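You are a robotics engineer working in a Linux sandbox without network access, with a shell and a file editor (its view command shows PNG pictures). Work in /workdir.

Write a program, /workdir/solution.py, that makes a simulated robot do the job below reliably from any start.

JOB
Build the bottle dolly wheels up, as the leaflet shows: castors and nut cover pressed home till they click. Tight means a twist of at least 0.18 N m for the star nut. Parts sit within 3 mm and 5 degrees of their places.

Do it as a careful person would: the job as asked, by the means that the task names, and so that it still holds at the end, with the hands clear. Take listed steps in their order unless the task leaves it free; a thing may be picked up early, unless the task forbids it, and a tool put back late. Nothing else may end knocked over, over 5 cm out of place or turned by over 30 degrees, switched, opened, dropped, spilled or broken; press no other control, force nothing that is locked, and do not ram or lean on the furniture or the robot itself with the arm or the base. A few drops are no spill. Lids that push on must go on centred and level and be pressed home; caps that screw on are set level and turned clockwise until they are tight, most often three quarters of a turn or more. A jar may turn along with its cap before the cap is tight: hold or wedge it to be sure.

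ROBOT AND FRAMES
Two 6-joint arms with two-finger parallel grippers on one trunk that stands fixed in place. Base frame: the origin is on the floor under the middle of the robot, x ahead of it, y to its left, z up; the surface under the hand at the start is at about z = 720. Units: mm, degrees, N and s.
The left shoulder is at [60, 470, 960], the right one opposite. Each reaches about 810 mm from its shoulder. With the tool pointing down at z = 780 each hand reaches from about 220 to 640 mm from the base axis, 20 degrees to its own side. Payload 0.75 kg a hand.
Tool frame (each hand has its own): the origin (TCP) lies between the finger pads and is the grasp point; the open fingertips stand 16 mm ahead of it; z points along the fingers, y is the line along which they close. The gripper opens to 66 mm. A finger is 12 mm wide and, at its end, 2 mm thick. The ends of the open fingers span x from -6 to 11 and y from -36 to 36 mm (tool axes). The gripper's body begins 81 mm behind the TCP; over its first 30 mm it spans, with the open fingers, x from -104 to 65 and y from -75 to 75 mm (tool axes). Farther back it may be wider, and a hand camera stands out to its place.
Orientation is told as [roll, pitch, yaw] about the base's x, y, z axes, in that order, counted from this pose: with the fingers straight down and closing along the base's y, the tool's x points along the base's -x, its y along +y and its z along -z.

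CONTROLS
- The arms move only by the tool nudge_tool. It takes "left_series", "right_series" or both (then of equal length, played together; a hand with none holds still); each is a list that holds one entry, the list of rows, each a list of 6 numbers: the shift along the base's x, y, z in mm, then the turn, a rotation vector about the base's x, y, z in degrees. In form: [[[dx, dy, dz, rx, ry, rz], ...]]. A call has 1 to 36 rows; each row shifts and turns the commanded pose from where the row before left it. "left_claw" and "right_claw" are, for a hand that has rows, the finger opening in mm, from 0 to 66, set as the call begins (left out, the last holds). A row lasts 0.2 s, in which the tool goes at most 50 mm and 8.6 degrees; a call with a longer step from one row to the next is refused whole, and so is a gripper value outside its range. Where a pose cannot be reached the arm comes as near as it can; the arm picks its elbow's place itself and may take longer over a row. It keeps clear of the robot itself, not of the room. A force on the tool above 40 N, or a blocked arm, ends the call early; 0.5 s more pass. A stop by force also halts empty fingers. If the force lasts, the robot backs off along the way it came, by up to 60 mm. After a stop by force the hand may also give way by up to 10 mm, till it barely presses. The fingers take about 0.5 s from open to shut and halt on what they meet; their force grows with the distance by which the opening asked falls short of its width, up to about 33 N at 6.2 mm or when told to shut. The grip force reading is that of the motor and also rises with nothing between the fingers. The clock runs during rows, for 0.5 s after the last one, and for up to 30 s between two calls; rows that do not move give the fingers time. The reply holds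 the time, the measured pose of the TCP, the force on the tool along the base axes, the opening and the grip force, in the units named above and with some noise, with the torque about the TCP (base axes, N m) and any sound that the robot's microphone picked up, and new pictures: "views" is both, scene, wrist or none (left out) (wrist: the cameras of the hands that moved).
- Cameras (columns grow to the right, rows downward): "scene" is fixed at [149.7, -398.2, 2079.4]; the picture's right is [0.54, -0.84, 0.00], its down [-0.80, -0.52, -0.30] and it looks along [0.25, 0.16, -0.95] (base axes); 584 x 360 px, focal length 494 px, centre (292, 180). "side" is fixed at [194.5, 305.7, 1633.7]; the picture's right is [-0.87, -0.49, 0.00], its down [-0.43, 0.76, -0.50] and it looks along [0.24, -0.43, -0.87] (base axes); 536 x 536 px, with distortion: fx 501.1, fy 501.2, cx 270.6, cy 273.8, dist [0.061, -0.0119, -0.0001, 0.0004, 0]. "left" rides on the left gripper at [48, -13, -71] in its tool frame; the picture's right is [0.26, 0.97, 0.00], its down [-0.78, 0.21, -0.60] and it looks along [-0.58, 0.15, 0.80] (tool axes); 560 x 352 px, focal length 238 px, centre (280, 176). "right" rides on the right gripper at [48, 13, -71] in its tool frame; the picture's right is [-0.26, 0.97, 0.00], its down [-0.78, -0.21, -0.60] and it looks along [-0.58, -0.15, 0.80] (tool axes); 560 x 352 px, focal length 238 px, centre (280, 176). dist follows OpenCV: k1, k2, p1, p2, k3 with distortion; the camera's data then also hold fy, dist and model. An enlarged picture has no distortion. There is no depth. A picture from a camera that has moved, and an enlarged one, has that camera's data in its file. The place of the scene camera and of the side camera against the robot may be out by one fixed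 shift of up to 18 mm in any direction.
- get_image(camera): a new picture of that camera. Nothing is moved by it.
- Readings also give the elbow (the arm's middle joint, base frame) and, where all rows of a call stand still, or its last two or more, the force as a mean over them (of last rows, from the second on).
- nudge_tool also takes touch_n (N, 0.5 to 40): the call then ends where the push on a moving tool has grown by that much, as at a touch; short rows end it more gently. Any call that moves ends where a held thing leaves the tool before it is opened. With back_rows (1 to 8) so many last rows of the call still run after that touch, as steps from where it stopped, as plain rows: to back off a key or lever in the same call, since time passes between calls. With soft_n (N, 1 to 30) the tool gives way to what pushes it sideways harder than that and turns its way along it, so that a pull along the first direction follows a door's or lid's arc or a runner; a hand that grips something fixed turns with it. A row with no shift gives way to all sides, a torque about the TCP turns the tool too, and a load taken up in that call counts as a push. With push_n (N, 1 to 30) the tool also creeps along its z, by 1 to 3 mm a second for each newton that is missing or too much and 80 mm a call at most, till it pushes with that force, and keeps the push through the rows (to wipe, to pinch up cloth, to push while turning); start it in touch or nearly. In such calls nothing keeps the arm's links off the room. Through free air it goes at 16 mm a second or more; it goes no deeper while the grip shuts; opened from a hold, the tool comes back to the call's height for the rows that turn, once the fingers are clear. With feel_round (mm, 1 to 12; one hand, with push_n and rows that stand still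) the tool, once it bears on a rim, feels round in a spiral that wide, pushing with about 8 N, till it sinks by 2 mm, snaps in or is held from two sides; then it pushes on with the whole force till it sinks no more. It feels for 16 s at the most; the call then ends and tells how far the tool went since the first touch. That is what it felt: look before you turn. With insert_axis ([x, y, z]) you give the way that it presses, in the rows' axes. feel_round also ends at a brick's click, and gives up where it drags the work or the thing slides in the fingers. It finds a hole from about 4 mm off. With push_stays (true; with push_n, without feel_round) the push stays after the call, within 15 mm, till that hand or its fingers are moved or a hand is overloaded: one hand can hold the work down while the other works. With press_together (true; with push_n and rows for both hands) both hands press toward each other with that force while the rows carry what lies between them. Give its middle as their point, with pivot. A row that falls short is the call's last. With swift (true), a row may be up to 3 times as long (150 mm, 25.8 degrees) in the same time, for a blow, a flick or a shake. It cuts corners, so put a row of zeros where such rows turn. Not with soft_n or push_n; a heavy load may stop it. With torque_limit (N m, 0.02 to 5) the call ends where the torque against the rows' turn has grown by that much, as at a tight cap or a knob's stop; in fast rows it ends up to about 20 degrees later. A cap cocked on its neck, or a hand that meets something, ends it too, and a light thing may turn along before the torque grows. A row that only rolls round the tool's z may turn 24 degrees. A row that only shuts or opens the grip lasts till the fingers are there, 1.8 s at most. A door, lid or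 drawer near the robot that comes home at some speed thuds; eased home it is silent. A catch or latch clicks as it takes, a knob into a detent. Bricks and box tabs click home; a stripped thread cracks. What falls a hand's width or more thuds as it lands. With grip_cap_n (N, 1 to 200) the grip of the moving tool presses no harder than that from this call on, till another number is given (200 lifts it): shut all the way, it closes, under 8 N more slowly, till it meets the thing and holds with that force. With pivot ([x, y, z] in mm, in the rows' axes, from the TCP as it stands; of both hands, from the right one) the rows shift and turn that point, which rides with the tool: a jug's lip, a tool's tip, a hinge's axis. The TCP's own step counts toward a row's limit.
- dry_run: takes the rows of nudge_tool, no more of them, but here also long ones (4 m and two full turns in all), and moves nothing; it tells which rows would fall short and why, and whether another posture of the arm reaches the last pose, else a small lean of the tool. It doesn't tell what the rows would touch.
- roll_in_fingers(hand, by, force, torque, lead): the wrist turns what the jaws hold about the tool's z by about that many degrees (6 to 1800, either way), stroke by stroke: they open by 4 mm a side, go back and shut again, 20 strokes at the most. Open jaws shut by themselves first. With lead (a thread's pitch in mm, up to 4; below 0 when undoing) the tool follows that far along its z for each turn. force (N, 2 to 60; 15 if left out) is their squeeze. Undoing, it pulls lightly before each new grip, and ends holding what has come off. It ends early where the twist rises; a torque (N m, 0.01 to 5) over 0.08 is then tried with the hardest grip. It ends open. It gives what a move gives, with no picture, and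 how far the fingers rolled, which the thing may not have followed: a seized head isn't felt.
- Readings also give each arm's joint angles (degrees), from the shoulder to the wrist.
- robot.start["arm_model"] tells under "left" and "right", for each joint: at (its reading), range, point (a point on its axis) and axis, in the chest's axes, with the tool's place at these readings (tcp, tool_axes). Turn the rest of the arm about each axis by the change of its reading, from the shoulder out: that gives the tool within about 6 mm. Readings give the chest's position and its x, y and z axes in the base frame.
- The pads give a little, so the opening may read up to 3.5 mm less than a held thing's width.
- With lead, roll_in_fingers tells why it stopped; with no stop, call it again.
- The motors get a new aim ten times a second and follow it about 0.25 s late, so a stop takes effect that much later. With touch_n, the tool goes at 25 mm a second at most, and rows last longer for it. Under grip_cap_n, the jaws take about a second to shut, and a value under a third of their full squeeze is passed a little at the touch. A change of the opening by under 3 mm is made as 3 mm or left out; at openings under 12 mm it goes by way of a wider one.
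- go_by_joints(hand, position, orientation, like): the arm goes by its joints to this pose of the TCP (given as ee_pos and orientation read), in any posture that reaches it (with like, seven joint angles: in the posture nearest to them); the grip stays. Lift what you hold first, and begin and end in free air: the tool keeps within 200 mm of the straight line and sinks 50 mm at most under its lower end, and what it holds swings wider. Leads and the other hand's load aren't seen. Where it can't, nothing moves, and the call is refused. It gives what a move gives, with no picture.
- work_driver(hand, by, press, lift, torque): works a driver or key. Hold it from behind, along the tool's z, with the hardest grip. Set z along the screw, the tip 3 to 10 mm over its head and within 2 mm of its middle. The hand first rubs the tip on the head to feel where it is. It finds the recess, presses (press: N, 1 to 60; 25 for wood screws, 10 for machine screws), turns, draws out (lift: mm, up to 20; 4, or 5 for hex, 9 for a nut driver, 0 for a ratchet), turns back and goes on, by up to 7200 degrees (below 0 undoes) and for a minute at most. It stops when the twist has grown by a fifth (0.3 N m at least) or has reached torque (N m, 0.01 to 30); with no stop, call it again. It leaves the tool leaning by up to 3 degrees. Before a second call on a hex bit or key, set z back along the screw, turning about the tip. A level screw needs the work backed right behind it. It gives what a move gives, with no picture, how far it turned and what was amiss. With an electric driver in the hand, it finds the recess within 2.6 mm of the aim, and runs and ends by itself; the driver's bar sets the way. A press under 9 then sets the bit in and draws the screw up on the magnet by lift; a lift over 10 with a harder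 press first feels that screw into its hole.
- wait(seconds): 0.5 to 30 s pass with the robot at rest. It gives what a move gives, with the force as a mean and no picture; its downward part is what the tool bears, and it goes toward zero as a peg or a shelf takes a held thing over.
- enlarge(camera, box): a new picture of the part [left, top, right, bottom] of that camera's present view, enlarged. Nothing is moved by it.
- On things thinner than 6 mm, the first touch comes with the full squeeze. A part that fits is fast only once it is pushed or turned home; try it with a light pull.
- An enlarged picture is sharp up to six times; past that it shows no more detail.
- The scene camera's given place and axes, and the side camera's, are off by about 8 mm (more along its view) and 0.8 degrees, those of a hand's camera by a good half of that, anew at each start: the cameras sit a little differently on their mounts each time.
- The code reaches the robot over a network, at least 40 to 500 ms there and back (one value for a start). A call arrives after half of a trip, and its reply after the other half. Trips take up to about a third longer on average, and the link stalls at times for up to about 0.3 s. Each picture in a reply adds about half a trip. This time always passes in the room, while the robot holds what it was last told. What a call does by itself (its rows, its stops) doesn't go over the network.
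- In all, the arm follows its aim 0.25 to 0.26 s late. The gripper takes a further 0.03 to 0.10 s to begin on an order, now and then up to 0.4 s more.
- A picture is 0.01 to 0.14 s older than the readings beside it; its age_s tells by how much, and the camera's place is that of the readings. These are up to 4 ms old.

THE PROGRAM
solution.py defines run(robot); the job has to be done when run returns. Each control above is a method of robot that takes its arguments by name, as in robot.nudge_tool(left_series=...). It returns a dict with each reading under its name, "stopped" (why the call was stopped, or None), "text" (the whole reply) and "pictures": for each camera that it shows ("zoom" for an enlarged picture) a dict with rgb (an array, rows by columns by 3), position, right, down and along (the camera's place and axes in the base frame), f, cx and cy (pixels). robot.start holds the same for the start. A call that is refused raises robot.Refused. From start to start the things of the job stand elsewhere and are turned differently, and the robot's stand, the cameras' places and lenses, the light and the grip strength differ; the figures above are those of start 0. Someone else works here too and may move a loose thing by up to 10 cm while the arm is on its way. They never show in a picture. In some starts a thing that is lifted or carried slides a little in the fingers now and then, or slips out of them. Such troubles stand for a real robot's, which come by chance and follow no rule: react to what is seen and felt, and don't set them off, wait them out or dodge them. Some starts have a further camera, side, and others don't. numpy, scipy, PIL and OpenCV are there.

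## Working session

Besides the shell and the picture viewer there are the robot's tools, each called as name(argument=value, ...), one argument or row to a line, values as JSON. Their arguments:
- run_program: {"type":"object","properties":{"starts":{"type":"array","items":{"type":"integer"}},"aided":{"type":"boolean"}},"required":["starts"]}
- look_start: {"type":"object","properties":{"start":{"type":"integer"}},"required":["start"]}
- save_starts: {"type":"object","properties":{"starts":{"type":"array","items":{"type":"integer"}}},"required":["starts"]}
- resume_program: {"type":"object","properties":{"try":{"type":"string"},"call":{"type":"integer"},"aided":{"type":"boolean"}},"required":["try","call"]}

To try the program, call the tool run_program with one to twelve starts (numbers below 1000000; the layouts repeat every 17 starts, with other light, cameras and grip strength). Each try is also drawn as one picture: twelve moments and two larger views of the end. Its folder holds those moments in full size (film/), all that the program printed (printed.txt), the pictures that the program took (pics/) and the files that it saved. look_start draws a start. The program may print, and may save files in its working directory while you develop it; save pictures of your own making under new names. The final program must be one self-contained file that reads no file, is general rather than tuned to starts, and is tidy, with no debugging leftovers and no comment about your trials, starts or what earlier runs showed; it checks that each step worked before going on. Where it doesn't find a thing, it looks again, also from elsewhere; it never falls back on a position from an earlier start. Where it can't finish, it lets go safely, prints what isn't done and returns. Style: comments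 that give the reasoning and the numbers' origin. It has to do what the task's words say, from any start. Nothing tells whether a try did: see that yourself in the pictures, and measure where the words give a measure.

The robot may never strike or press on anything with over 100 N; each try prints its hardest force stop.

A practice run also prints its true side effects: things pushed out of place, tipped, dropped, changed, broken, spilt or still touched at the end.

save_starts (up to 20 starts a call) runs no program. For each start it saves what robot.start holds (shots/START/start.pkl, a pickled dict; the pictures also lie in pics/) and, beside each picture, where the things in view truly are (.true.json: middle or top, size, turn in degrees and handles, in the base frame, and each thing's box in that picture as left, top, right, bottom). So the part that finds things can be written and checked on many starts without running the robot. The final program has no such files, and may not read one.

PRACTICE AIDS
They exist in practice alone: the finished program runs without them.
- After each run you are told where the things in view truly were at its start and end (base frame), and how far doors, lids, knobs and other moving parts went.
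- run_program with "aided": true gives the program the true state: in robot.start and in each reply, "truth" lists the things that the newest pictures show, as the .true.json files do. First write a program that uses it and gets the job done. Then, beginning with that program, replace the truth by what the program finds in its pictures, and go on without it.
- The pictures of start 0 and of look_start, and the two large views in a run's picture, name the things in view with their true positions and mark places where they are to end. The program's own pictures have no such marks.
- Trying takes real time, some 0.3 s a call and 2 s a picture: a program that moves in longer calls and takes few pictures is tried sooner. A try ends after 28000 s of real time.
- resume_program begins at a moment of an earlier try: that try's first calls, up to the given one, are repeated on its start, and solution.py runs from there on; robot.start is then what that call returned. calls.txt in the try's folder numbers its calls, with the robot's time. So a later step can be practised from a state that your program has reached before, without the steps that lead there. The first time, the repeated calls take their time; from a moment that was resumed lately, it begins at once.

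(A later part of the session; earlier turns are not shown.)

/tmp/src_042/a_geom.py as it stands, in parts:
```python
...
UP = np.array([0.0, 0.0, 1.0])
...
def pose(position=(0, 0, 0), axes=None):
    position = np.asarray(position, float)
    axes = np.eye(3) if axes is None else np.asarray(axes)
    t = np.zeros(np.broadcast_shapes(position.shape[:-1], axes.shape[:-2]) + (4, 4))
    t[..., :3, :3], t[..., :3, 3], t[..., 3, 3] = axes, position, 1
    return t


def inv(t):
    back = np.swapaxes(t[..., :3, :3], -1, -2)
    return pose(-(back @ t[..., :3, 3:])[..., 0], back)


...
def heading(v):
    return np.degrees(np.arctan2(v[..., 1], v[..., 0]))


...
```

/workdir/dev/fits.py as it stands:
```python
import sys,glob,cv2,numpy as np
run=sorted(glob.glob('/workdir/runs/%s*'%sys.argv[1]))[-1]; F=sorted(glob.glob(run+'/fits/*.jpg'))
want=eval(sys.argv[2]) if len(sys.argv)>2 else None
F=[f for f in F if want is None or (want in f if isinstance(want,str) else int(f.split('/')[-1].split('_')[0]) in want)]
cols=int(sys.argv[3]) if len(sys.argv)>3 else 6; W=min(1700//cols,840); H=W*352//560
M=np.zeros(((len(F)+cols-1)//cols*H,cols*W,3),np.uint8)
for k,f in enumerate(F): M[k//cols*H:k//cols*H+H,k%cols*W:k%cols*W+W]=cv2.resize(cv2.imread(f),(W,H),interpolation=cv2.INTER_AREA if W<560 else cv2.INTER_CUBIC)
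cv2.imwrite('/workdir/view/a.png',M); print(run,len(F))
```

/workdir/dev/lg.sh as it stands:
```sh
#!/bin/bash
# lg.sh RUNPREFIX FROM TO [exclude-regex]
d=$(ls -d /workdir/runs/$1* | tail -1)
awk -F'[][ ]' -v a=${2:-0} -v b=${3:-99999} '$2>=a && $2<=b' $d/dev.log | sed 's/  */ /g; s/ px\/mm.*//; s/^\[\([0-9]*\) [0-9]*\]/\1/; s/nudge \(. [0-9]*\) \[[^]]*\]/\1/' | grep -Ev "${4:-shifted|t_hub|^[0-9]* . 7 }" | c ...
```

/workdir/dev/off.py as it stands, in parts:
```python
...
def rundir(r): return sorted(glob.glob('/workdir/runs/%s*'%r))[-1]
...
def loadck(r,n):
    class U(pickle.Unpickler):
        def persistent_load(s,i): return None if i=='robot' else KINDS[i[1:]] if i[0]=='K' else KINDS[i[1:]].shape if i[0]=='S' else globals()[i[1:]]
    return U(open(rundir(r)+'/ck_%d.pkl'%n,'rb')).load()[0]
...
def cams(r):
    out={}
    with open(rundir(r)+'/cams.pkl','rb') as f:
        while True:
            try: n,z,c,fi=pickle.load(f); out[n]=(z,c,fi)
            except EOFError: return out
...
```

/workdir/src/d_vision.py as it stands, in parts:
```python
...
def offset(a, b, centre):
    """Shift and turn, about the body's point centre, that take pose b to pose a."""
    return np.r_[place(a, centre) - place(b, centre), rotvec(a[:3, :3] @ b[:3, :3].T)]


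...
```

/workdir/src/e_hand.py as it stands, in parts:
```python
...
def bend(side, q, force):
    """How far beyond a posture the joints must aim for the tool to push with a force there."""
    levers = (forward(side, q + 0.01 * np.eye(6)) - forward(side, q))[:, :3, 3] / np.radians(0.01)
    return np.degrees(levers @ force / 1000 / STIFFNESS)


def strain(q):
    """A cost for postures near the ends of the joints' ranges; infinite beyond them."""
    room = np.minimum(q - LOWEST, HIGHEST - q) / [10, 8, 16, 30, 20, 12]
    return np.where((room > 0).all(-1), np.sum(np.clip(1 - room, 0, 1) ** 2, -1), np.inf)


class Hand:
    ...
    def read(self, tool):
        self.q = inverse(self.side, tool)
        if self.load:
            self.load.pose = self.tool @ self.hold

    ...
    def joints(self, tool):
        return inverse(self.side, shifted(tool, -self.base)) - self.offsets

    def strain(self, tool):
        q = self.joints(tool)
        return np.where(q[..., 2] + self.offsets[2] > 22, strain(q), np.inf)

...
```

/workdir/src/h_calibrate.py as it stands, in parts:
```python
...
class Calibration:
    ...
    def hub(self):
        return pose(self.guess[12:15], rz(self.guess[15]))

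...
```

```bash
cd /workdir; grep -h "STEP\|ENTER\|SETBACK\|> \(move\|swing\|hand_over\|withdraw\|put_down\|find\)" runs/056_start168/dev.log | sed 's/  */ /g; s/^\[\([0-9]*\) [0-9]*\]/\1/' | awk '$1>700' | cut -c1-120
```

```text
719 ENTER castor [-0.5 0. ] True [-0.11 0.22 11.55 0.03 -0.18 -0.2 ]
726 STEP add castor 2 120s cpu 5s
752 ENTER castor [-0.5 0. ] False [ 0.57 0.57 17.98 -0.1 -0.27 0.13]
759 ENTER castor [-0.5 0. ] True [ 0.15 0.5 11.03 -0.1 -0.1 -0.46]
764 STEP add castor 3 126s cpu 6s
787 ENTER castor [-0.5 0. ] False [ 0.24 0.65 18.43 -0.11 0.08 0.06]
795 ENTER castor [-0.5 0. ] True [-0.35 0.62 9.28 0.27 0.13 0.42]
800 STEP add castor 4 132s cpu 5s
800 > swing_dolly
805 SETBACK the dolly was not where it had been
805 > swing_dolly
832 > hand_over right
877 ENTER castor [-0.5 0. ] False [-0.89 -0.51 19.79 -0.35 0.08 0.67]
884 ENTER castor [-0.5 0. ] False [ 1.04 -0.49 19.51 -0.6 -0.4 0.1 ]
891 ENTER castor [2.1 0. ] False [ 0.76 -2.8 19.57 -0.28 -0.23 0.07]
908 ENTER castor [-3.1 0. ] False [-0.61 1.06 19.59 -0.66 -0.39 0.36]
929 ENTER castor [-0.5 1.95] False [ 2.23 -0.98 20.07 -0.11 -0.13 -0.03]
956 ENTER castor [-0.5 -1.95] False [-2.21 -6.26 19.99 -0.77 -0.17 -0.68]
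984 ENTER castor [4.05 0. ] False [ 2.67 -4.79 19.73 0.04 -0.1 -0.16]
1002 ENTER castor [-5.05 0. ] False [-2.31 1.69 19.89 -0.43 -0.22 -0.42]
1002 SETBACK the castor would not go onto its seat
1024 ENTER castor [-0.5 0. ] False [-0.19 -0.57 19.75 0.23 -0.05 -0.4 ]
1032 ENTER castor [-0.5 0. ] False [ 2.14 -1.3 19.96 -0.57 -0.34 -0.52]
1039 ENTER castor [2.1 0. ] False [ 2.89 -3.87 19.83 -0.33 -0.17 -0.14]
1058 ENTER castor [-3.1 0. ] False [-0.48 1.58 19.8 -0.1 -0.26 -0.12]
1077 ENTER castor [-0.5 1.95] False [ 3.91 1.09 20.07 0. -0.18 -0.32]
1096 ENTER castor [-0.5 -1.95] False [ 0.32 -3.59 19.96 -0.2 -0.4 -0.39]
1103 ENTER castor [4.05 0. ] False [ 4.28 -4.97 19.71 -0.49 -0.27 -0.45]
1124 ENTER castor [-5.05 0. ] False [-1.31 1.87 19.89 0.23 -0.23 -0.35]
1124 SETBACK the castor would not go onto its seat
1124 > withdraw left
1124 > put_down left
1165 ENTER castor [-0.5 0. ] False [ 0.48 0.45 20.09 0.02 -0.25 -0.28]
1179 ENTER castor [-0.5 0. ] False [ 0.58 -0.17 20.16 -0.42 -0.85 -0.12]
1200 ENTER castor [2.1 0. ] False [ 2.3 -1.27 20.06 -0.7 -1.31 -0.28]
1222 ENTER castor [-3.1 0. ] False [-1.08 2.56 20.09 0.05 -0.23 -0.13]
1247 ENTER castor [-0.5 1.95] False [ 2.28 0.73 19.94 -0.75 -0.49 -0.24]
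1253 ENTER castor [-0.5 -1.95] True [-0.75 -0.78 11.26 -0.26 -0.34 -0.19]
1259 STEP add castor 5 2429s cpu 132s
1259 > withdraw left
1260 > withdraw right
```

```bash
cd /workdir; W=140 dev/lg.sh 056_start168 800 892 | grep -v 'TEXT stops\|lined up' | grep -v ' [lr] 8 ' | head -120
```

```text
800 r 6 -> [527.3, -214.9, 816.7] F [-0.1, 0.1, -2.0] M [0.0, -0.07, -0.04] w 42.8 
800 STEP add castor 4 132s cpu 5s
800 CHECKPOINT add castor 4 800
800 > swing_dolly
800 > grasp right
801 r 6 {'right_claw': 66.0} -> [426.4, -163.4, 945.6] F [6.5, 4.8, 0.0] M [0.03, -0.09, -0.02] w 65.7 
802 fit#381 dolly e0.61 w0.57 c0.89 s0.65 [ 410.7 -159.7 760.9] yaw -102.7 tilt 0.1
805 fit#382 dolly e0.54 w0.50 c0.93 s0.28 [ 408.9 -161.8 757.3] yaw -102.6 tilt 2.6
805 fit#383 dolly e0.53 w0.50 c0.93 s0.28 [ 408.6 -163.7 759.5] yaw -101.9 tilt 2.4
805 fit#384 dolly e0.69 w0.56 c0.98 s0.29 [ 426.8 -151.6 761.8] yaw -30.1 tilt 1.2
805 SETBACK the dolly was not where it had been
805 > swing_dolly
805 > grasp right
807 fit#385 dolly e0.59 w0.46 c0.85 s0.77 [ 428.4 -151.9 759.6] yaw -30.4 tilt 1.3
810 fit#386 dolly e0.65 w0.59 c0.97 s0.29 [ 426.5 -152.6 760.9] yaw -29.2 tilt 1.7
812 r 4 -> [489.5, -191.3, 744.0] F [-0.3, 0.0, 1.6] M [-0.05, 0.05, -0.01] w 43.9 
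813 r 2 -> [489.4, -191.0, 742.6] F [1.4, -0.6, 1.4] M [-0.06, 0.03, 0.03] w 43.9 
814 r 1 {'right_claw': 0.0} -> [489.7, -190.8, 742.4] F [2.2, 0.2, 5.8] M [-0.18, 0.23, 0.02] w 29.0 
814 > slide right
815 r 4 -> [481.9, -207.4, 742.7] F [7.9, 3.5, 0.5] M [-0.43, 0.44, 0.26] w 29.0 
815 > let_go right
816 r 2 -> [481.9, -207.5, 742.7] F [2.6, 0.4, -0.1] M [-0.21, 0.47, 0.04] w 29.0 
817 r 1 {'right_claw': 45.0} -> [481.5, -206.9, 742.6] F [1.1, -0.2, -0.3] M [-0.02, -0.01, 0.0] w 44.9 
818 r 6 -> [479.5, -207.8, 784.5] F [4.7, 2.7, -2.1] M [0.05, -0.07, 0.02] w 44.9 
820 fit#387 dolly e0.61 w0.50 c0.86 s0.76 [ 429.5 -156.7 759.9] yaw -41.2 tilt 1.2
821 > grasp right
822 r 15 {'right_claw': 66.0} -> [580.0, -543.2, 820.6] F [1.6, -0.5, 1.2] M [-0.01, 0.09, 0.08] w 65.9 
823 fit#388 castor e0.71 w0.68 c0.64 s1.00 [ 605.2 -533.8 737.5] yaw -84.4 tilt 94.5
824 fit#389 tray e0.77 w0.70 c0.93 s0.29 [ 436.7 -426.7 732.2] yaw -7.2 tilt 0.0
825 r 23 {'right_claw': 28.0} -> [576.4, -525.2, 806.2] F [-8.2, 0.8, 1.5] M [0.05, -0.07, -0.03] w 27.9 
826 fit#390 castor e0.69 w0.62 c0.90 s0.93 [ 604.8 -533.7 736.6] yaw -84.2 tilt 94.5
828 r 4 -> [572.7, -527.0, 753.1] F [1.1, -0.7, 1.0] M [-0.02, 0.06, 0.01] w 27.9 
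829 r 2 -> [572.0, -526.7, 751.2] F [-0.3, -0.2, 1.9] M [-0.01, 0.08, -0.01] w 27.9 
830 r 1 {'right_claw': 0.0} -> [571.8, -526.6, 750.9] F [-3.6, -0.6, 1.8] M [-0.05, -0.14, 0.03] w 9.4 
832 fit#391 castor e0.00 w0.00 c0.00 s0.00 [ 8.5 0. 36. ] yaw 0.0 tilt 0.0
832 fit#392 castor e0.54 w0.39 c0.86 s0.27 [ 606.8 -533.6 767.2] yaw -83.6 tilt 92.4
832 > hand_over right
833 r 19 -> [371.4, -47.0, 824.7] F [1.5, 0.5, 0.9] M [-0.11, 0.06, 0.01] w 9.4 
834 l 21 {'left_claw': 48.0} -> [368.7, 76.5, 855.9] F [1.2, -0.5, 1.7] M [-0.05, 0.05, -0.05] w 48.1 
835 fit#393 castor e0.71 w0.70 c0.91 s1.00 [375.1 -10.2 821.9] yaw 11.9 tilt 65.7
836 l 3 {'left_claw': 48.0} -> [372.9, 59.2, 847.9] F [-3.2, 2.7, 1.9] M [0.12, -0.09, -0.01] w 48.1 
837 fit#394 castor e0.72 w0.71 c0.94 s1.00 [374.7 -9.8 821.2] yaw 11.9 tilt 65.5
841 l 1 {'left_claw': 0.0} -> [376.3, 3.1, 825.5] F [-2.6, 4.3, 2.7] M [0.04, 0.03, 0.21] w 27.1 
841 > let_go right
842 r 2 -> [370.2, -48.0, 820.9] F [-2.9, -3.3, -0.1] M [0.05, 0.1, -0.05] w 9.4 
843 r 1 {'right_claw': 25.4} -> [370.5, -48.1, 820.9] F [-3.2, -2.9, -1.2] M [0.01, 0.07, 0.01] w 25.4 
844 r 6 -> [384.7, -64.1, 855.8] F [-0.7, -0.6, -1.9] M [0.08, -0.04, -0.02] w 25.4 
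845 r 20 -> [261.3, -637.2, 1059.3] F [2.1, -1.4, 1.2] M [-0.02, -0.08, 0.06] w 25.4 
845 > take_aim left castor
846 l 26 -> [352.2, -23.4, 824.9] F [-4.1, 8.7, -0.5] M [-0.09, 0.0, -0.07] w 26.9 
847 fit#395 castor e0.78 w0.76 c0.83 s0.84 [356.7 -20.1 816.7] yaw 102.5 tilt 0.9
848 fit#396 t_dolly25 e0.70 w0.58 c0.83 s0.04 [ 432.8 -167.6 758.9] yaw -41.4 tilt 0.1
848 fit#397 t_arm e0.62 w0.47 c0.83 s0.42 [401.3 -70.4 731.8] yaw 103.0 tilt 0.1
848 mis [-31.25 -5.4 53.38 0.7 -0.54 -0.47]
849 l 1 -> [379.0, -20.3, 818.4] F [-6.8, 8.1, 0.8] M [-0.01, -0.03, 0.04] w 26.9 
858 fit#398 castor e0.76 w0.74 c0.82 s0.84 [396.1 -4. 784. ] yaw 103.7 tilt 0.6
859 fit#399 t_dolly25 e0.76 w0.46 c1.00 s0.03 [ 434.4 -166.1 760. ] yaw -42.9 tilt 0.0
859 fit#400 t_arm e0.63 w0.38 c1.00 s0.32 [405.1 -67.9 733. ] yaw 101.1 tilt 0.0
859 mis [ 2.41 7.85 19.47 0.55 0.15 2.58]
860 l 9 -> [387.0, -17.3, 800.2] F [0.9, -0.9, 1.8] M [0.06, 0.02, 0.05] w 26.9 
865 fit#401 castor e0.76 w0.74 c0.88 s0.84 [393.4 -9.6 786.2] yaw 101.3 tilt 0.0
866 fit#402 t_dolly25 e0.85 w0.55 c0.96 s0.02 [ 433.7 -165.5 760. ] yaw -43.0 tilt 0.0
866 fit#403 t_arm e0.75 w0.49 c0.96 s0.26 [404.8 -68. 732.9] yaw 100.9 tilt 0.0
866 mis [-0.47 1.92 21.67 -0.01 0. 0.36]
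873 fit#404 castor e0.75 w0.73 c0.93 s0.84 [392.2 -9.7 786.9] yaw 101.4 tilt 0.2
874 fit#405 t_dolly25 e0.84 w0.54 c0.98 s0.02 [ 433.4 -165. 759.9] yaw -43.2 tilt 0.0
874 fit#406 t_arm e0.75 w0.72 c0.99 s0.27 [404.8 -67.1 732.9] yaw 100.8 tilt 0.0
874 mis [-1.96 0.85 22.43 -0.02 0.25 0.65]
875 l 6 -> [389.1, -13.2, 792.6] F [-5.3, 7.2, 8.8] M [0.2, 0.12, 0.03] w 26.9 
877 fit#407 castor e0.76 w0.74 c0.79 s0.83 [394.3 -12.7 793.7] yaw 101.4 tilt 0.5
877 ENTER castor [-0.5 0. ] False [-0.89 -0.51 19.79 -0.35 0.08 0.67]
880 fit#408 castor e0.74 w0.71 c0.88 s0.84 [393.7 -10.1 789.3] yaw 100.9 tilt 0.5
881 fit#409 t_dolly e0.87 w0.85 c0.94 s0.02 [ 433.1 -165.1 760.2] yaw -43.3 tilt 0.0
881 fit#410 t_arm e0.74 w0.46 c0.95 s0.26 [404.6 -67.3 733.2] yaw 100.8 tilt 0.0
881 mis [-0.05 0.45 24.62 -0.38 -0.2 0.12]
884 fit#411 castor e0.75 w0.73 c0.90 s0.83 [393. -9.2 788.7] yaw 100.7 tilt 0.4
884 ENTER castor [-0.5 0. ] False [ 1.04 -0.49 19.51 -0.6 -0.4 0.1 ]
887 fit#412 castor e0.74 w0.72 c0.74 s0.83 [394.4 -12.7 787.4] yaw 100.8 tilt 0.2
888 fit#413 t_dolly e0.83 w0.81 c0.89 s0.02 [ 433.3 -165.1 760.1] yaw -43.3 tilt 0.0
888 fit#414 t_arm e0.73 w0.71 c0.90 s0.25 [404.9 -67.3 733. ] yaw 100.9 tilt 0.0
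888 mis [ 0.39 -1.96 22.81 -0.07 -0.11 0. ]
889 l 6 -> [390.5, -15.6, 792.4] F [-2.8, 4.2, 11.0] M [0.18, 0.19, 0.02] w 26.9 
891 fit#415 castor e0.76 w0.75 c0.82 s0.83 [393.3 -11.4 789.6] yaw 100.8 tilt 0.6
891 ENTER castor [2.1 0. ] False [ 0.76 -2.8 19.57 -0.28 -0.23 0.07]
```

```bash
cd /workdir; python3 dev/fits.py 056_start168 '[381,382,384,385,387,396,405,407,413]' 3
```

```text
/workdir/runs/056_start168 9
```

View /workdir/view/a.png

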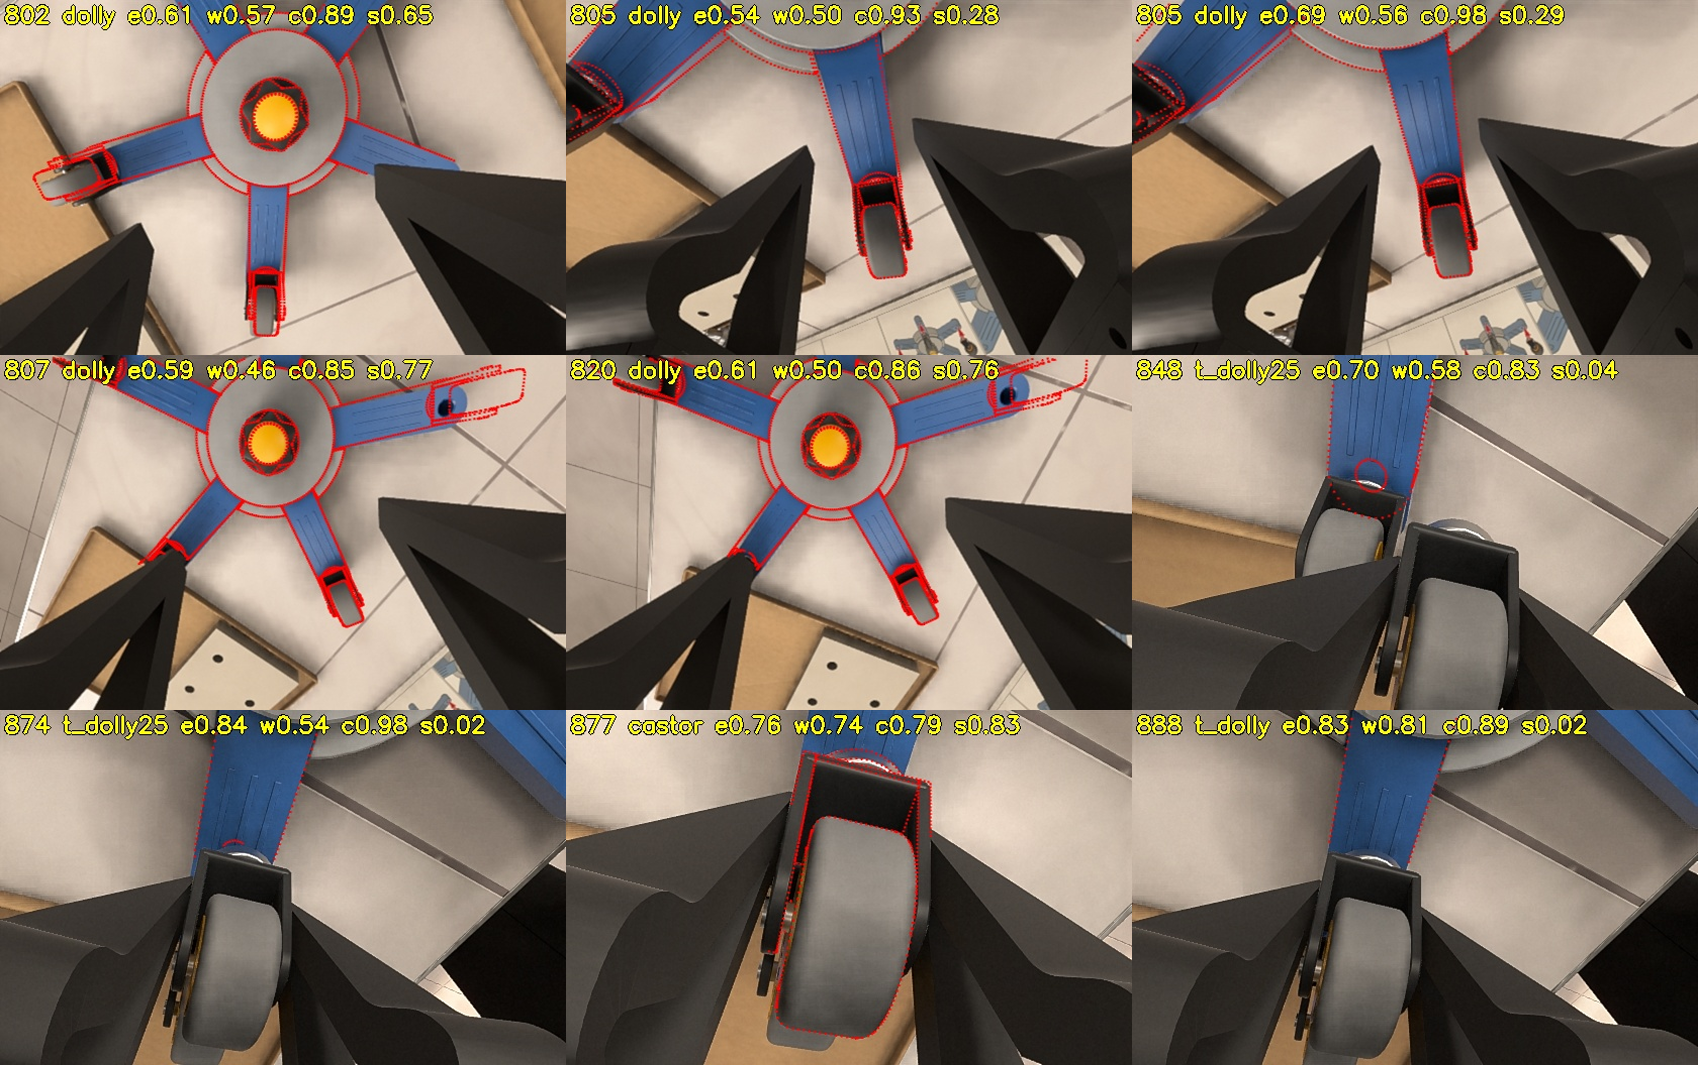

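View /workdir/runs/056_start168/film.png

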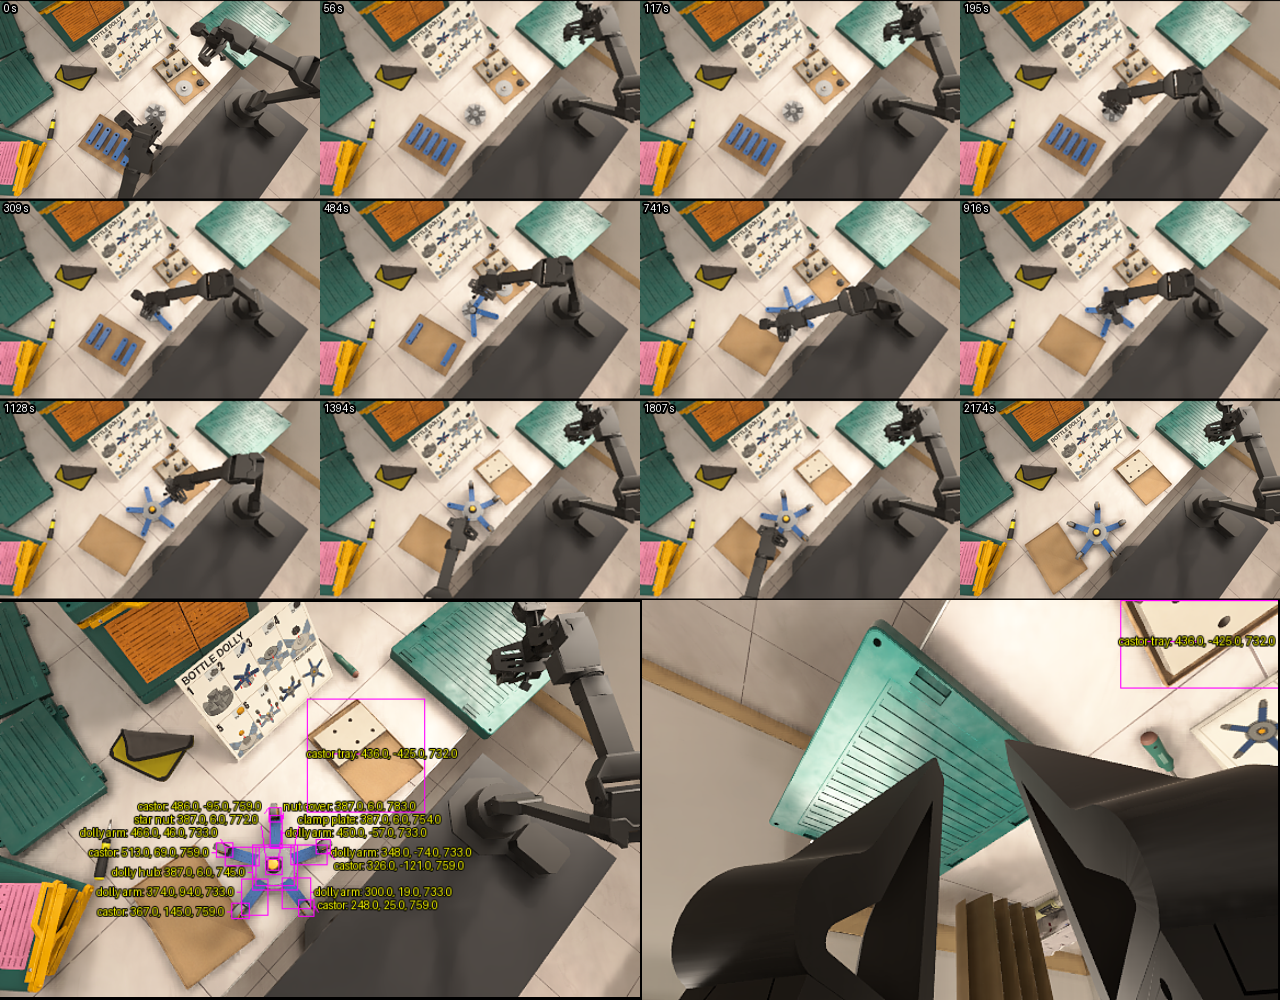

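```bash
cd /workdir; cat > /tmp/t.py <<'E'
exec(open('/workdir/dev/off.py').read())
for r in ('056_start168','056_start153','056_start169','056_start167'):
    cks=sorted(int(f.split('_')[-1][:-4]) for f in glob.glob(rundir(r)+'/ck_*.pkl'))
    b=loadck(r,cks[-2]); print(r,cks[-2],'hub',offset(b.hub.pose,pose(),np.zeros(3)).round(1))
    for s in b.seats:
        if s.part:
            nom=s.bearer.pose@s.at; o=offset(s.part.pose,nom,np.zeros(3)); loc=nom[:3,:3].T@o[:3]
            print('  ',s.kind.name,loc.round(1),o[3:].round(1),'yaw',round(heading(s.part.pose[:3,0])))
E
python3 /tmp/t.py; W=140 dev/lg.sh 056_start169 770 830 | grep -v 'TEXT stops\|lined up' | grep -v ' [lr] 8 ' | head -70
```

```text
056_start168 800 hub [ 0.5  0.  -0.  -0.   0.   0.2]
   arm [ 2.6 -1.2  0. ] [ 0.  -0.  -1.4] yaw -1
   arm [-0.1  1.8  0. ] [ 0.  -0.   1.5] yaw 74
   arm [0.9 0.4 0. ] [ 0. -0. -0.] yaw 144
   arm [0.1 0.3 0. ] [-0.  -0.   0.3] yaw -144
   arm [ 0.4 -1.5 -0. ] [ 0.  -0.  -1.4] yaw -73
   clamp plate [-0.5  0.1  0. ] [  0.    0.  174.7] yaw 175
   star nut [-0.6 -0.1  0. ] [  0.   -0.  -30.2] yaw -30
   castor [-0.  0. -0.] [-0. -0.  0.] yaw 74
   castor [-0.  0.  0.] [ 0.  0. -0.] yaw -1
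   castor [-0.  0.  0.] [ 0. -0. -0.] yaw -73
   castor [-0. -0.  0.] [-0. -0. -0.] yaw -144
   nut cover [ 0. -0. -0.] [  0.    0.  100.5] yaw 70
056_start153 742 hub [ 0.4 -0.3  0.  -0.   0.   0.1]
   arm [ 0.1 -2.2 -0. ] [ 0.   0.  -0.5] yaw 0
   arm [ 0.1 -0.3  0. ] [ 0.   0.  -0.9] yaw 71
   arm [ 0.9 -0.2  0. ] [ 0.   0.  -0.7] yaw 143
   arm [ 0.5 -0.5  0. ] [-0.  -0.  -0.6] yaw -144
   arm [ 1.  -0.3  0. ] [-0.   0.  -0.1] yaw -72
   clamp plate [0.2 0.2 0. ] [  -0.    -0.  -169.7] yaw -170
   star nut [ 0.5 -0.3  0. ] [ -0.   -0.  -97.8] yaw -98
   castor [-0. -0. -0.] [-0. -0.  0.] yaw 71
   castor [ 0. -0.  0.] [ 0.  0. -0.] yaw 0
   castor [ 0. -0.  0.] [-0. -0. -0.] yaw -72
   castor [-0.  0.  0.] [ 0. -0. -0.] yaw -144
   nut cover [0. 0. 0.] [  0.   -0.  -81.2] yaw -179
056_start169 926 hub [ 0.4 -0.   0.   0.   0.  -0.8]
   arm [-0.4 -1.6 -0. ] [ 0.   0.1 -1.2] yaw -2
   arm [-0.5  2.   0. ] [-0.  -0.   2.1] yaw 73
   arm [ 0.8  1.5 -0. ] [-0.  -0.   1.5] yaw 145
   arm [-0.5  0.1 -0. ] [-0.  -0.   0.2] yaw -145
   arm [-0.1 -1.5 -0. ] [ 0.   0.1 -1. ] yaw -74
   clamp plate [-0.1  0.1  0. ] [  0.   -0.  134.9] yaw 134
   star nut [-0.   0.1  0. ] [ -0.    0.  -62.6] yaw -63
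   castor [ 0. -0.  0.] [-0. -0.  0.] yaw 145
   castor [0. 0. 0.] [ 0. -0.  0.] yaw -2
   castor [-0.  0.  0.] [ 0. -0.  0.] yaw -74
   castor [-0.  0.  0.] [ 0. -0. -0.] yaw -145
   nut cover [ 0. -0. -0.] [  -0.    0. -153.] yaw 144
056_start167 791 hub [ 0.2  0.2 -0.  -0.   0.  -0.9]
   arm [0.6 0.9 0. ] [ 0.  -0.   0.8] yaw 0
   arm [0.6 0.9 0. ] [ 0.  -0.   0.9] yaw 72
   arm [0.5 1.3 0. ] [0.  0.  1.3] yaw 144
   arm [0.1 1.1 0. ] [-0.  -0.   1.2] yaw -144
   arm [ 0.1  0.4 -0. ] [ 0.  -0.  -0.2] yaw -73
   clamp plate [0.3 0.6 0. ] [  -0.    -0.  -124.9] yaw -126
   star nut [-0.1  0.3  0. ] [ -0.   -0.  -20.9] yaw -22
   castor [-0. -0. -0.] [-0. -0.  0.] yaw 144
   castor [-0. -0.  0.] [-0. -0. -0.] yaw 72
   castor [-0.  0.  0.] [ 0. -0. -0.] yaw -73
   castor [-0. -0.  0.] [ 0. -0.  0.] yaw 0
   nut cover [0. 0. 0.] [  -0.    -0.  -135.1] yaw -157
772 fit#383 castor e0.72 w0.70 c0.89 s0.87 [383.1 38.3 791. ] yaw 120.0 tilt 0.3
773 fit#384 t_dolly e0.97 w0.97 c1.00 s0.02 [ 447.4 -104.8 760.3] yaw -95.5 tilt 0.0
773 fit#385 t_arm e0.85 w0.85 c1.00 s0.25 [413.8 -9.6 733.4] yaw 119.7 tilt 0.0
773 mis [-2.36 -1.9 24.95 0.26 -0.05 0.2 ]
780 fit#386 castor e0.73 w0.71 c0.90 s0.87 [383. 37.4 788.8] yaw 119.7 tilt 0.3
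781 fit#387 t_dolly e0.98 w0.97 c1.00 s0.02 [ 447.1 -104.9 760.4] yaw -95.6 tilt 0.0
781 fit#388 t_arm e0.85 w0.85 c1.00 s0.25 [413.5 -9.7 733.5] yaw 119.8 tilt 0.0
781 mis [-2.27 -2.84 23.74 0.16 0.24 -0.05]
783 fit#389 castor e0.73 w0.71 c0.85 s0.87 [384.2 39.2 778.8] yaw 119.7 tilt 0.7
784 fit#390 t_dolly e0.98 w0.97 c1.00 s0.02 [ 447. -105. 760.5] yaw -95.5 tilt 0.0
784 fit#391 t_arm e0.85 w0.85 c1.00 s0.23 [413.3 -9.8 733.6] yaw 120.0 tilt 0.0
784 mis [-0.25 -0.44 13.51 0.64 -0.28 -0.14]
785 r 3 -> [387.2, 44.0, 785.8] F [3.1, 5.6, -0.1] M [-0.06, 0.03, -0.02] w 26.9 
786 fit#392 castor e0.72 w0.71 c0.90 s0.87 [384.2 39.2 777.9] yaw 119.7 tilt 0.7
787 fit#393 t_dolly e0.98 w0.98 c1.00 s0.02 [ 447. -105. 760.5] yaw -95.4 tilt 0.0
787 fit#394 t_arm e0.85 w0.85 c1.00 s0.22 [413.2 -9.9 733.6] yaw 120.0 tilt 0.0
787 mis [-0.16 -0.49 12.8 0.58 -0.36 -0.16]
787 ENTER castor [-3.1 0. ] True [-0.16 -0.49 12.8 0.58 -0.36 -0.16]
787 > bear_on right castor
788 r 5 -> [386.0, 43.8, 791.3] F [-2.8, -2.5, 3.5] M [0.01, 0.04, -0.06] w 26.9 
789 r 4 -> [380.4, 38.9, 784.5] F [-11.3, -14.5, 3.6] M [0.08, -0.02, -0.03] w 26.9 
790 r 6 -> [382.4, 41.7, 793.8] F [3.8, 5.0, -1.6] M [0.03, 0.07, 0.04] w 26.9 
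791 fit#395 castor e0.72 w0.70 c0.90 s0.87 [379.3 36.6 786.2] yaw 120.1 tilt 0.9
792 fit#396 t_dolly3 e0.97 w0.97 c1.00 s0.02 [ 447.9 -107.4 760.6] yaw -92.3 tilt 0.0
792 fit#397 t_arm e0.85 w0.85 c1.00 s0.26 [409.2 -14.1 733.7] yaw 123.2 tilt 0.0
792 mis [ 1.18 1.87 21.22 -0.87 0.2 -3.09]
792 > let_go right
793 r 3 -> [383.0, 43.3, 803.4] F [-2.6, -4.6, -1.3] M [0.07, -0.01, 0.05] w 26.9 
794 r 1 {'right_claw': 42.9} -> [383.3, 43.4, 803.7] F [-1.6, -2.8, -1.8] M [-0.01, 0.05, 0.04] w 42.7 
797 fit#398 castor e0.12 w0.11 c0.37 s1.00 [372.7 40.1 771.2] yaw -62.3 tilt 0.3
797 fit#399 castor e0.18 w0.16 c0.46 s0.56 [407.4 24.5 773. ] yaw 149.4 tilt 0.6
797 fit#400 castor e0.26 w0.10 c0.54 s0.98 [382. 56.7 737. ] yaw 27.6 tilt 82.3
798 fit#401 castor e0.70 w0.66 c0.87 s1.00 [318.9 81.1 736.6] yaw 24.7 tilt 88.8
799 fit#402 tray e0.59 w0.59 c1.00 s0.13 [498.5 223.4 725.4] yaw -1.3 tilt 0.0
799 fit#403 dolly e0.00 w0.00 c0.00 s0.00 [20.2 -8.2 40.4] yaw 0.0 tilt 0.0
800 fit#404 t_dolly e0.96 w0.96 c1.00 s0.04 [ 448.3 -108. 759.9] yaw -92.1 tilt 0.0
800 fit#405 t_arm e0.84 w0.84 c1.00 s0.46 [409.2 -14.9 733. ] yaw 123.3 tilt 0.0
800 > let_go right
801 r 2 -> [350.3, 49.2, 856.3] F [-1.7, -2.2, -1.4] M [0.0, -0.05, -0.07] w 65.8 
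802 r 1 {'right_claw': 42.9} -> [350.3, 49.7, 856.5] F [-2.2, -2.5, -1.9] M [0.0, -0.03, 0.04] w 42.7 
803 SETBACK the castor does not click
803 > swing_dolly
803 > grasp right
805 fit#406 dolly e0.70 w0.68 c0.96 s0.69 [ 446.7 -110.3 761.5] yaw -92.7 tilt 1.1
808 fit#407 dolly e0.59 w0.54 c0.96 s0.48 [ 446.1 -108.5 761.6] yaw -90.9 tilt 1.1
812 r 4 -> [453.7, -168.6, 746.0] F [1.5, 0.7, 2.6] M [-0.06, 0.01, 0.04] w 43.8 
813 r 2 -> [453.8, -168.5, 744.8] F [0.5, 0.7, 1.1] M [-0.07, -0.02, 0.03] w 43.8 
814 r 1 {'right_claw': 0.0} -> [453.8, -168.7, 744.5] F [-1.1, -0.6, 4.8] M [-0.03, -0.26, -0.1] w 29.0 
814 > slide right
815 r 6 -> [427.2, -152.0, 744.8] F [4.8, 4.5, -3.7] M [-0.15, 0.37, 0.16] w 29.0 
815 > let_go right
816 r 2 -> [425.9, -152.0, 744.9] F [3.0, 2.2, -3.3] M [0.41, 0.26, 0.01] w 29.0 
817 r 1 {'right_claw': 45.0} -> [425.8, -152.1, 745.0] F [2.9, 2.9, -2.5] M [0.03, -0.04, -0.04] w 44.8 
818 r 6 -> [426.3, -153.3, 791.6] F [0.1, -0.5, -1.9] M [0.03, -0.01, 0.04] w 44.8 
819 r 11 {'right_claw': 66.0} -> [428.2, -70.9, 950.6] F [-5.3, -6.7, -1.4] M [0.1, 0.0, -0.05] w 65.8 
820 fit#408 dolly e0.66 w0.60 c0.96 s0.66 [441.4 -96.7 761.1] yaw -110.9 tilt 1.0
821 > grasp right
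823 fit#409 castor e0.64 w0.61 c0.96 s1.00 [319.8 81.5 737.6] yaw 25.2 tilt 90.3
824 fit#410 tray e0.75 w0.66 c1.00 s0.14 [498.8 223.4 725.5] yaw -1.3 tilt 0.0
825 r 11 {'right_claw': 28.0} -> [312.4, 55.4, 797.9] F [3.9, 9.1, -2.2] M [-0.04, 0.0, 0.06] w 28.0 
826 fit#411 castor e0.66 w0.64 c0.93 s0.94 [318.9 81.3 737.5] yaw 24.9 tilt 90.3
829 r 5 -> [318.8, 58.7, 743.8] F [-3.2, -7.5, 1.2] M [-0.01, 0.06, 0.01] w 28.0 
830 r 1 {'right_claw': 0.0} -> [319.6, 58.9, 744.1] F [-4.3, -8.1, 2.4] M [0.08, -0.07, -0.04] w 9.4 
```

```bash
cd /workdir; W=140 dev/lg.sh 056_start165 0 640 | grep 'castor e' | awk '{print}' | grep -E '\[ ?4[45][0-9]\.[0-9]* +-3[01]' ; W=140 dev/lg.sh 056_start165 612 622 | head -30; W=140 dev/lg.sh 055_start148 0 965 | grep 'castor e' | grep -E '\[ ?4[45][0-9]\.[0-9]* +-3[01]'
```

```text
45 fit#20 castor e0.68 w0.67 c0.71 s0.89 [ 459.8 -315.7 738.7] yaw -53.9 tilt 63.2
612 STEP add castor 3 109s cpu 6s
612 CHECKPOINT add castor 3 612
612 > grasp right
613 r 16 {'right_claw': 66.0} -> [464.9, -410.2, 819.1] F [-1.9, -0.2, 1.4] M [-0.02, 0.03, -0.01] w 65.8 
614 fit#300 castor e0.72 w0.68 c0.85 s0.97 [ 478.8 -442.9 738.3] yaw 156.1 tilt 90.1
615 fit#301 tray e0.76 w0.75 c0.97 s0.19 [ 307.5 -392.4 736.4] yaw -0.5 tilt 0.2
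615 SETBACK the right hand finds no grip on the castor
615 > move right
615 > grasp right
616 r 3 {'right_claw': 66.0} -> [465.9, -410.2, 817.0] F [-3.2, -1.2, 1.8] M [-0.07, 0.02, 0.0] w 65.8 
617 fit#302 castor e0.72 w0.68 c0.82 s1.00 [ 478.8 -442.4 738.3] yaw 156.1 tilt 90.0
618 fit#303 tray e0.78 w0.77 c0.97 s0.19 [ 307.4 -392. 736.3] yaw -0.4 tilt 0.2
619 r 9 {'right_claw': 38.0} -> [462.3, -474.8, 806.5] F [4.3, -0.5, -2.4] M [-0.02, 0.02, 0.02] w 37.8 
620 fit#304 castor e0.71 w0.69 c0.93 s0.95 [ 478.7 -443.2 737.9] yaw 156.0 tilt 89.9
621 r 9 -> [466.8, -465.1, 766.4] F [-1.9, -0.5, 1.6] M [-0.01, 0.05, -0.01] w 37.8 
622 r 8 -> [468.4, -464.0, 765.8] F [-2.7, -0.1, 1.9] M [-0.01, 0.08, -0.01] w 37.8 
622 lined up [ 2.11 2.29 -10.72 -0.35 -0.14 0.13] step [ 1.2 2.64 -10.74]
47 fit#22 castor e0.71 w0.69 c0.90 s0.87 [ 455. -306.5 738.6] yaw -52.7 tilt 62.8
960 fit#465 castor e0.70 w0.66 c0.93 s0.99 [ 449.8 -306.1 747.1] yaw -49.3 tilt 63.8
963 fit#467 castor e0.70 w0.65 c0.91 s0.98 [ 449.8 -305.9 747.1] yaw -49.5 tilt 63.7
```

```bash
cd /workdir; grep -h "STEP\|ENTER\|SETBACK\|> \(move\|swing\|hand_over\|withdraw\|put_down\|find\|take_aim\)\|t_dolly\|dolly e" runs/056_start169/dev.log | sed 's/  */ /g; s/^\[\([0-9]*\) [0-9]*\]/\1/; s/px.mm.*//' | awk '$1>640 && $1<790' | cut -c1-110; W=150 dev/lg.sh 056_start169 770 793 'lined|t_|fit|mis' ; cat > /tmp/t.py <<'E'
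exec(open('/workdir/dev/off.py').read())
r='056_start169'
cks=sorted(int(f.split('_')[-1][:-4]) for f in glob.glob(rundir(r)+'/ck_*.pkl')); n=[c for c in cks if c<790][-1]
b=loadck(r,n); h=b.right; print(n,h.offsets)
C=cams(r)
for k in (772,780,783,786,791):
    t=C[k][1]@inv(h.mount); q=h.joints(t); print(k,t[:3,3],t[:3,2],q,h.strain(t), bend('right',q,-22*UP))
E
python3 /tmp/t.py
```

```text
643 > take_aim right castor
646 fit#312 t_dolly e0.92 w0.90 c1.00 s0.08 [458.2 -97. 753.3] yaw -93.7 tilt 0.0 
653 fit#315 t_dolly e0.97 w0.97 c1.00 s0.03 [457.6 -97.2 753.5] yaw -93.5 tilt 0.0 
658 fit#318 t_dolly e0.96 w0.92 c1.00 s0.03 [458.8 -97.1 753.5] yaw -93.4 tilt 0.0 
662 fit#321 t_dolly e0.97 w0.97 c1.00 s0.03 [459.1 -96.7 753.5] yaw -93.4 tilt 0.0 
665 fit#324 t_dolly e0.98 w0.97 c1.00 s0.03 [459. -96.4 753.5] yaw -93.4 tilt 0.0 
665 ENTER castor [-0.5 0. ] True [-0.28 0.28 11.75 0.37 -0.3 0.19]
671 STEP add castor 1 112s cpu 5s
682 > take_aim right castor
685 fit#332 t_dolly e0.78 w0.63 c0.98 s0.09 [ 447. -100.7 760.8] yaw -90.3 tilt 0.1 
690 fit#336 t_dolly e0.98 w0.98 c1.00 s0.03 [ 447.1 -100.3 760.1] yaw -89.9 tilt 0.0 
693 fit#340 t_dolly e0.99 w0.99 c1.00 s0.02 [ 446.8 -100.2 760. ] yaw -89.8 tilt 0.0 
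696 fit#344 t_dolly e0.99 w0.99 c1.00 s0.02 [ 446.8 -100.2 760. ] yaw -89.6 tilt 0.0 
696 ENTER castor [-0.5 0. ] True [ 0.29 0.55 11.06 -0.22 0.13 -0.36]
703 STEP add castor 2 98s cpu 5s
713 > take_aim right castor
716 fit#351 t_dolly22 e0.84 w0.80 c1.00 s0.07 [ 446.4 -105.3 760.6] yaw -95.1 tilt 0.0 
721 fit#354 t_dolly e0.97 w0.97 c1.00 s0.02 [ 447.2 -104.8 760.3] yaw -94.9 tilt 0.0 
725 fit#357 t_dolly e0.98 w0.97 c1.00 s0.02 [ 447.1 -104.9 760.2] yaw -94.9 tilt 0.0 
731 fit#360 t_dolly e0.98 w0.97 c1.00 s0.02 [ 447.2 -104.9 760.4] yaw -94.9 tilt 0.0 
734 ENTER castor [-0.5 0. ] False [-2.25 -0.35 20.5 0.76 0.17 0.11]
739 fit#364 t_dolly e0.98 w0.97 c1.00 s0.02 [ 447.5 -104.7 760.4] yaw -95.0 tilt 0.0 
743 fit#367 t_dolly e0.98 w0.98 c1.00 s0.02 [ 447.4 -104.7 760.4] yaw -95.0 tilt 0.0 
747 fit#370 t_dolly e0.98 w0.98 c1.00 s0.02 [ 447.3 -104.8 760.3] yaw -95.0 tilt 0.0 
750 ENTER castor [-0.5 0. ] False [-1.87 -0.76 20.57 0.38 0.07 0.21]
755 fit#374 t_dolly e0.98 w0.97 c1.00 s0.02 [ 447.4 -104.7 760.3] yaw -95.1 tilt 0.0 
759 fit#377 t_dolly e0.98 w0.97 c1.00 s0.02 [ 447.3 -104.8 760.2] yaw -95.2 tilt 0.0 
764 fit#380 t_dolly e0.97 w0.97 c1.00 s0.02 [ 447.4 -104.8 760.1] yaw -95.3 tilt 0.0 
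767 ENTER castor [2.1 0. ] False [-3.78 -1.87 20.66 0.24 -0.01 0.47]
773 fit#384 t_dolly e0.97 w0.97 c1.00 s0.02 [ 447.4 -104.8 760.3] yaw -95.5 tilt 0.0 
781 fit#387 t_dolly e0.98 w0.97 c1.00 s0.02 [ 447.1 -104.9 760.4] yaw -95.6 tilt 0.0 
784 fit#390 t_dolly e0.98 w0.97 c1.00 s0.02 [ 447. -105. 760.5] yaw -95.5 tilt 0.0 
787 fit#393 t_dolly e0.98 w0.98 c1.00 s0.02 [ 447. -105. 760.5] yaw -95.4 tilt 0.0 
787 ENTER castor [-3.1 0. ] True [-0.16 -0.49 12.8 0.58 -0.36 -0.16]
770 r 8 -> [385.5, 42.7, 798.3] F [3.9, 5.9, -0.5] M [-0.02, 0.05, -0.01] w 26.9 
771 r 8 -> [385.9, 43.2, 799.1] F [3.1, 4.6, -0.9] M [-0.01, 0.06, 0.01] w 26.9 
774 r 8 -> [387.4, 46.2, 806.6] F [2.3, 1.8, -1.6] M [0.02, 0.03, 0.04] w 26.9 
775 r 8 -> [384.4, 42.3, 796.1] F [5.9, 8.1, -0.5] M [-0.02, 0.0, -0.04] w 26.9 
776 r 8 -> [387.0, 41.7, 797.6] F [0.6, 0.3, -0.9] M [-0.09, -0.02, 0.03] w 26.9 
777 r 8 -> [388.5, 43.6, 800.7] F [3.2, 4.8, 0.1] M [-0.04, 0.02, 0.04] w 26.9 
778 r 8 -> [387.0, 41.4, 793.9] F [5.6, 9.4, -1.1] M [-0.07, 0.06, 0.02] w 26.9 
779 r 8 -> [386.2, 42.2, 796.4] F [0.8, 2.0, -1.5] M [0.04, -0.03, -0.01] w 26.9 
782 r 7 -> [387.3, 44.1, 787.2] F [5.1, 5.9, -0.8] M [0.02, -0.03, -0.02] w 26.9 
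782 shifted [ 1.41 1.88 -9.64 0.5 -0.56 -0.01]
785 r 3 -> [387.2, 44.0, 785.8] F [3.1, 5.6, -0.1] M [-0.06, 0.03, -0.02] w 26.9 
785 shifted [-0.03 -0.11 -0.89 -0.1 -0.1 -0.01]
787 ENTER castor [-3.1 0. ] True [-0.16 -0.49 12.8 0.58 -0.36 -0.16]
787 > bear_on right castor
788 r 5 -> [386.0, 43.8, 791.3] F [-2.8, -2.5, 3.5] M [0.01, 0.04, -0.06] w 26.9 
789 r 4 -> [380.4, 38.9, 784.5] F [-11.3, -14.5, 3.6] M [0.08, -0.02, -0.03] w 26.9 
790 r 6 -> [382.4, 41.7, 793.8] F [3.8, 5.0, -1.6] M [0.03, 0.07, 0.04] w 26.9 
793 r 3 -> [383.0, 43.3, 803.4] F [-2.6, -4.6, -1.3] M [0.07, -0.01, 0.05] w 26.9 
703 [ 0.15  0.45 -0.05 -1.65  1.94 -1.99]
772 [386.3   33.75 797.51] [ 0. -0. -1.] [ 56.97  67.84  25.81   1.48  84.   -60.85] inf [ 0.    2.89  1.71 -0.65  0.28  0.  ]
780 [386.21  32.91 795.33] [-0. -0. -1.] [ 56.85  68.    25.91   1.73  83.97 -60.71] inf [ 0.    2.89  1.7  -0.75  0.25  0.  ]
783 [387.43  34.66 785.27] [ 0.    0.01 -1.  ] [ 56.86  68.36  27.12   1.67  81.68 -60.71] inf [ 0.    2.9   1.71 -0.72  0.34  0.  ]
786 [387.33  34.59 784.39] [ 0.    0.01 -1.  ] [ 56.87  68.28  27.45   1.68  81.4  -60.72] inf [ 0.    2.9   1.71 -0.73  0.34  0.  ]
791 [382.59  32.27 792.81] [-0.   -0.02 -1.  ] [ 57.27  68.62  25.14   1.24  85.01 -60.67] inf [ 0.    2.88  1.69 -0.55  0.14  0.  ]
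```

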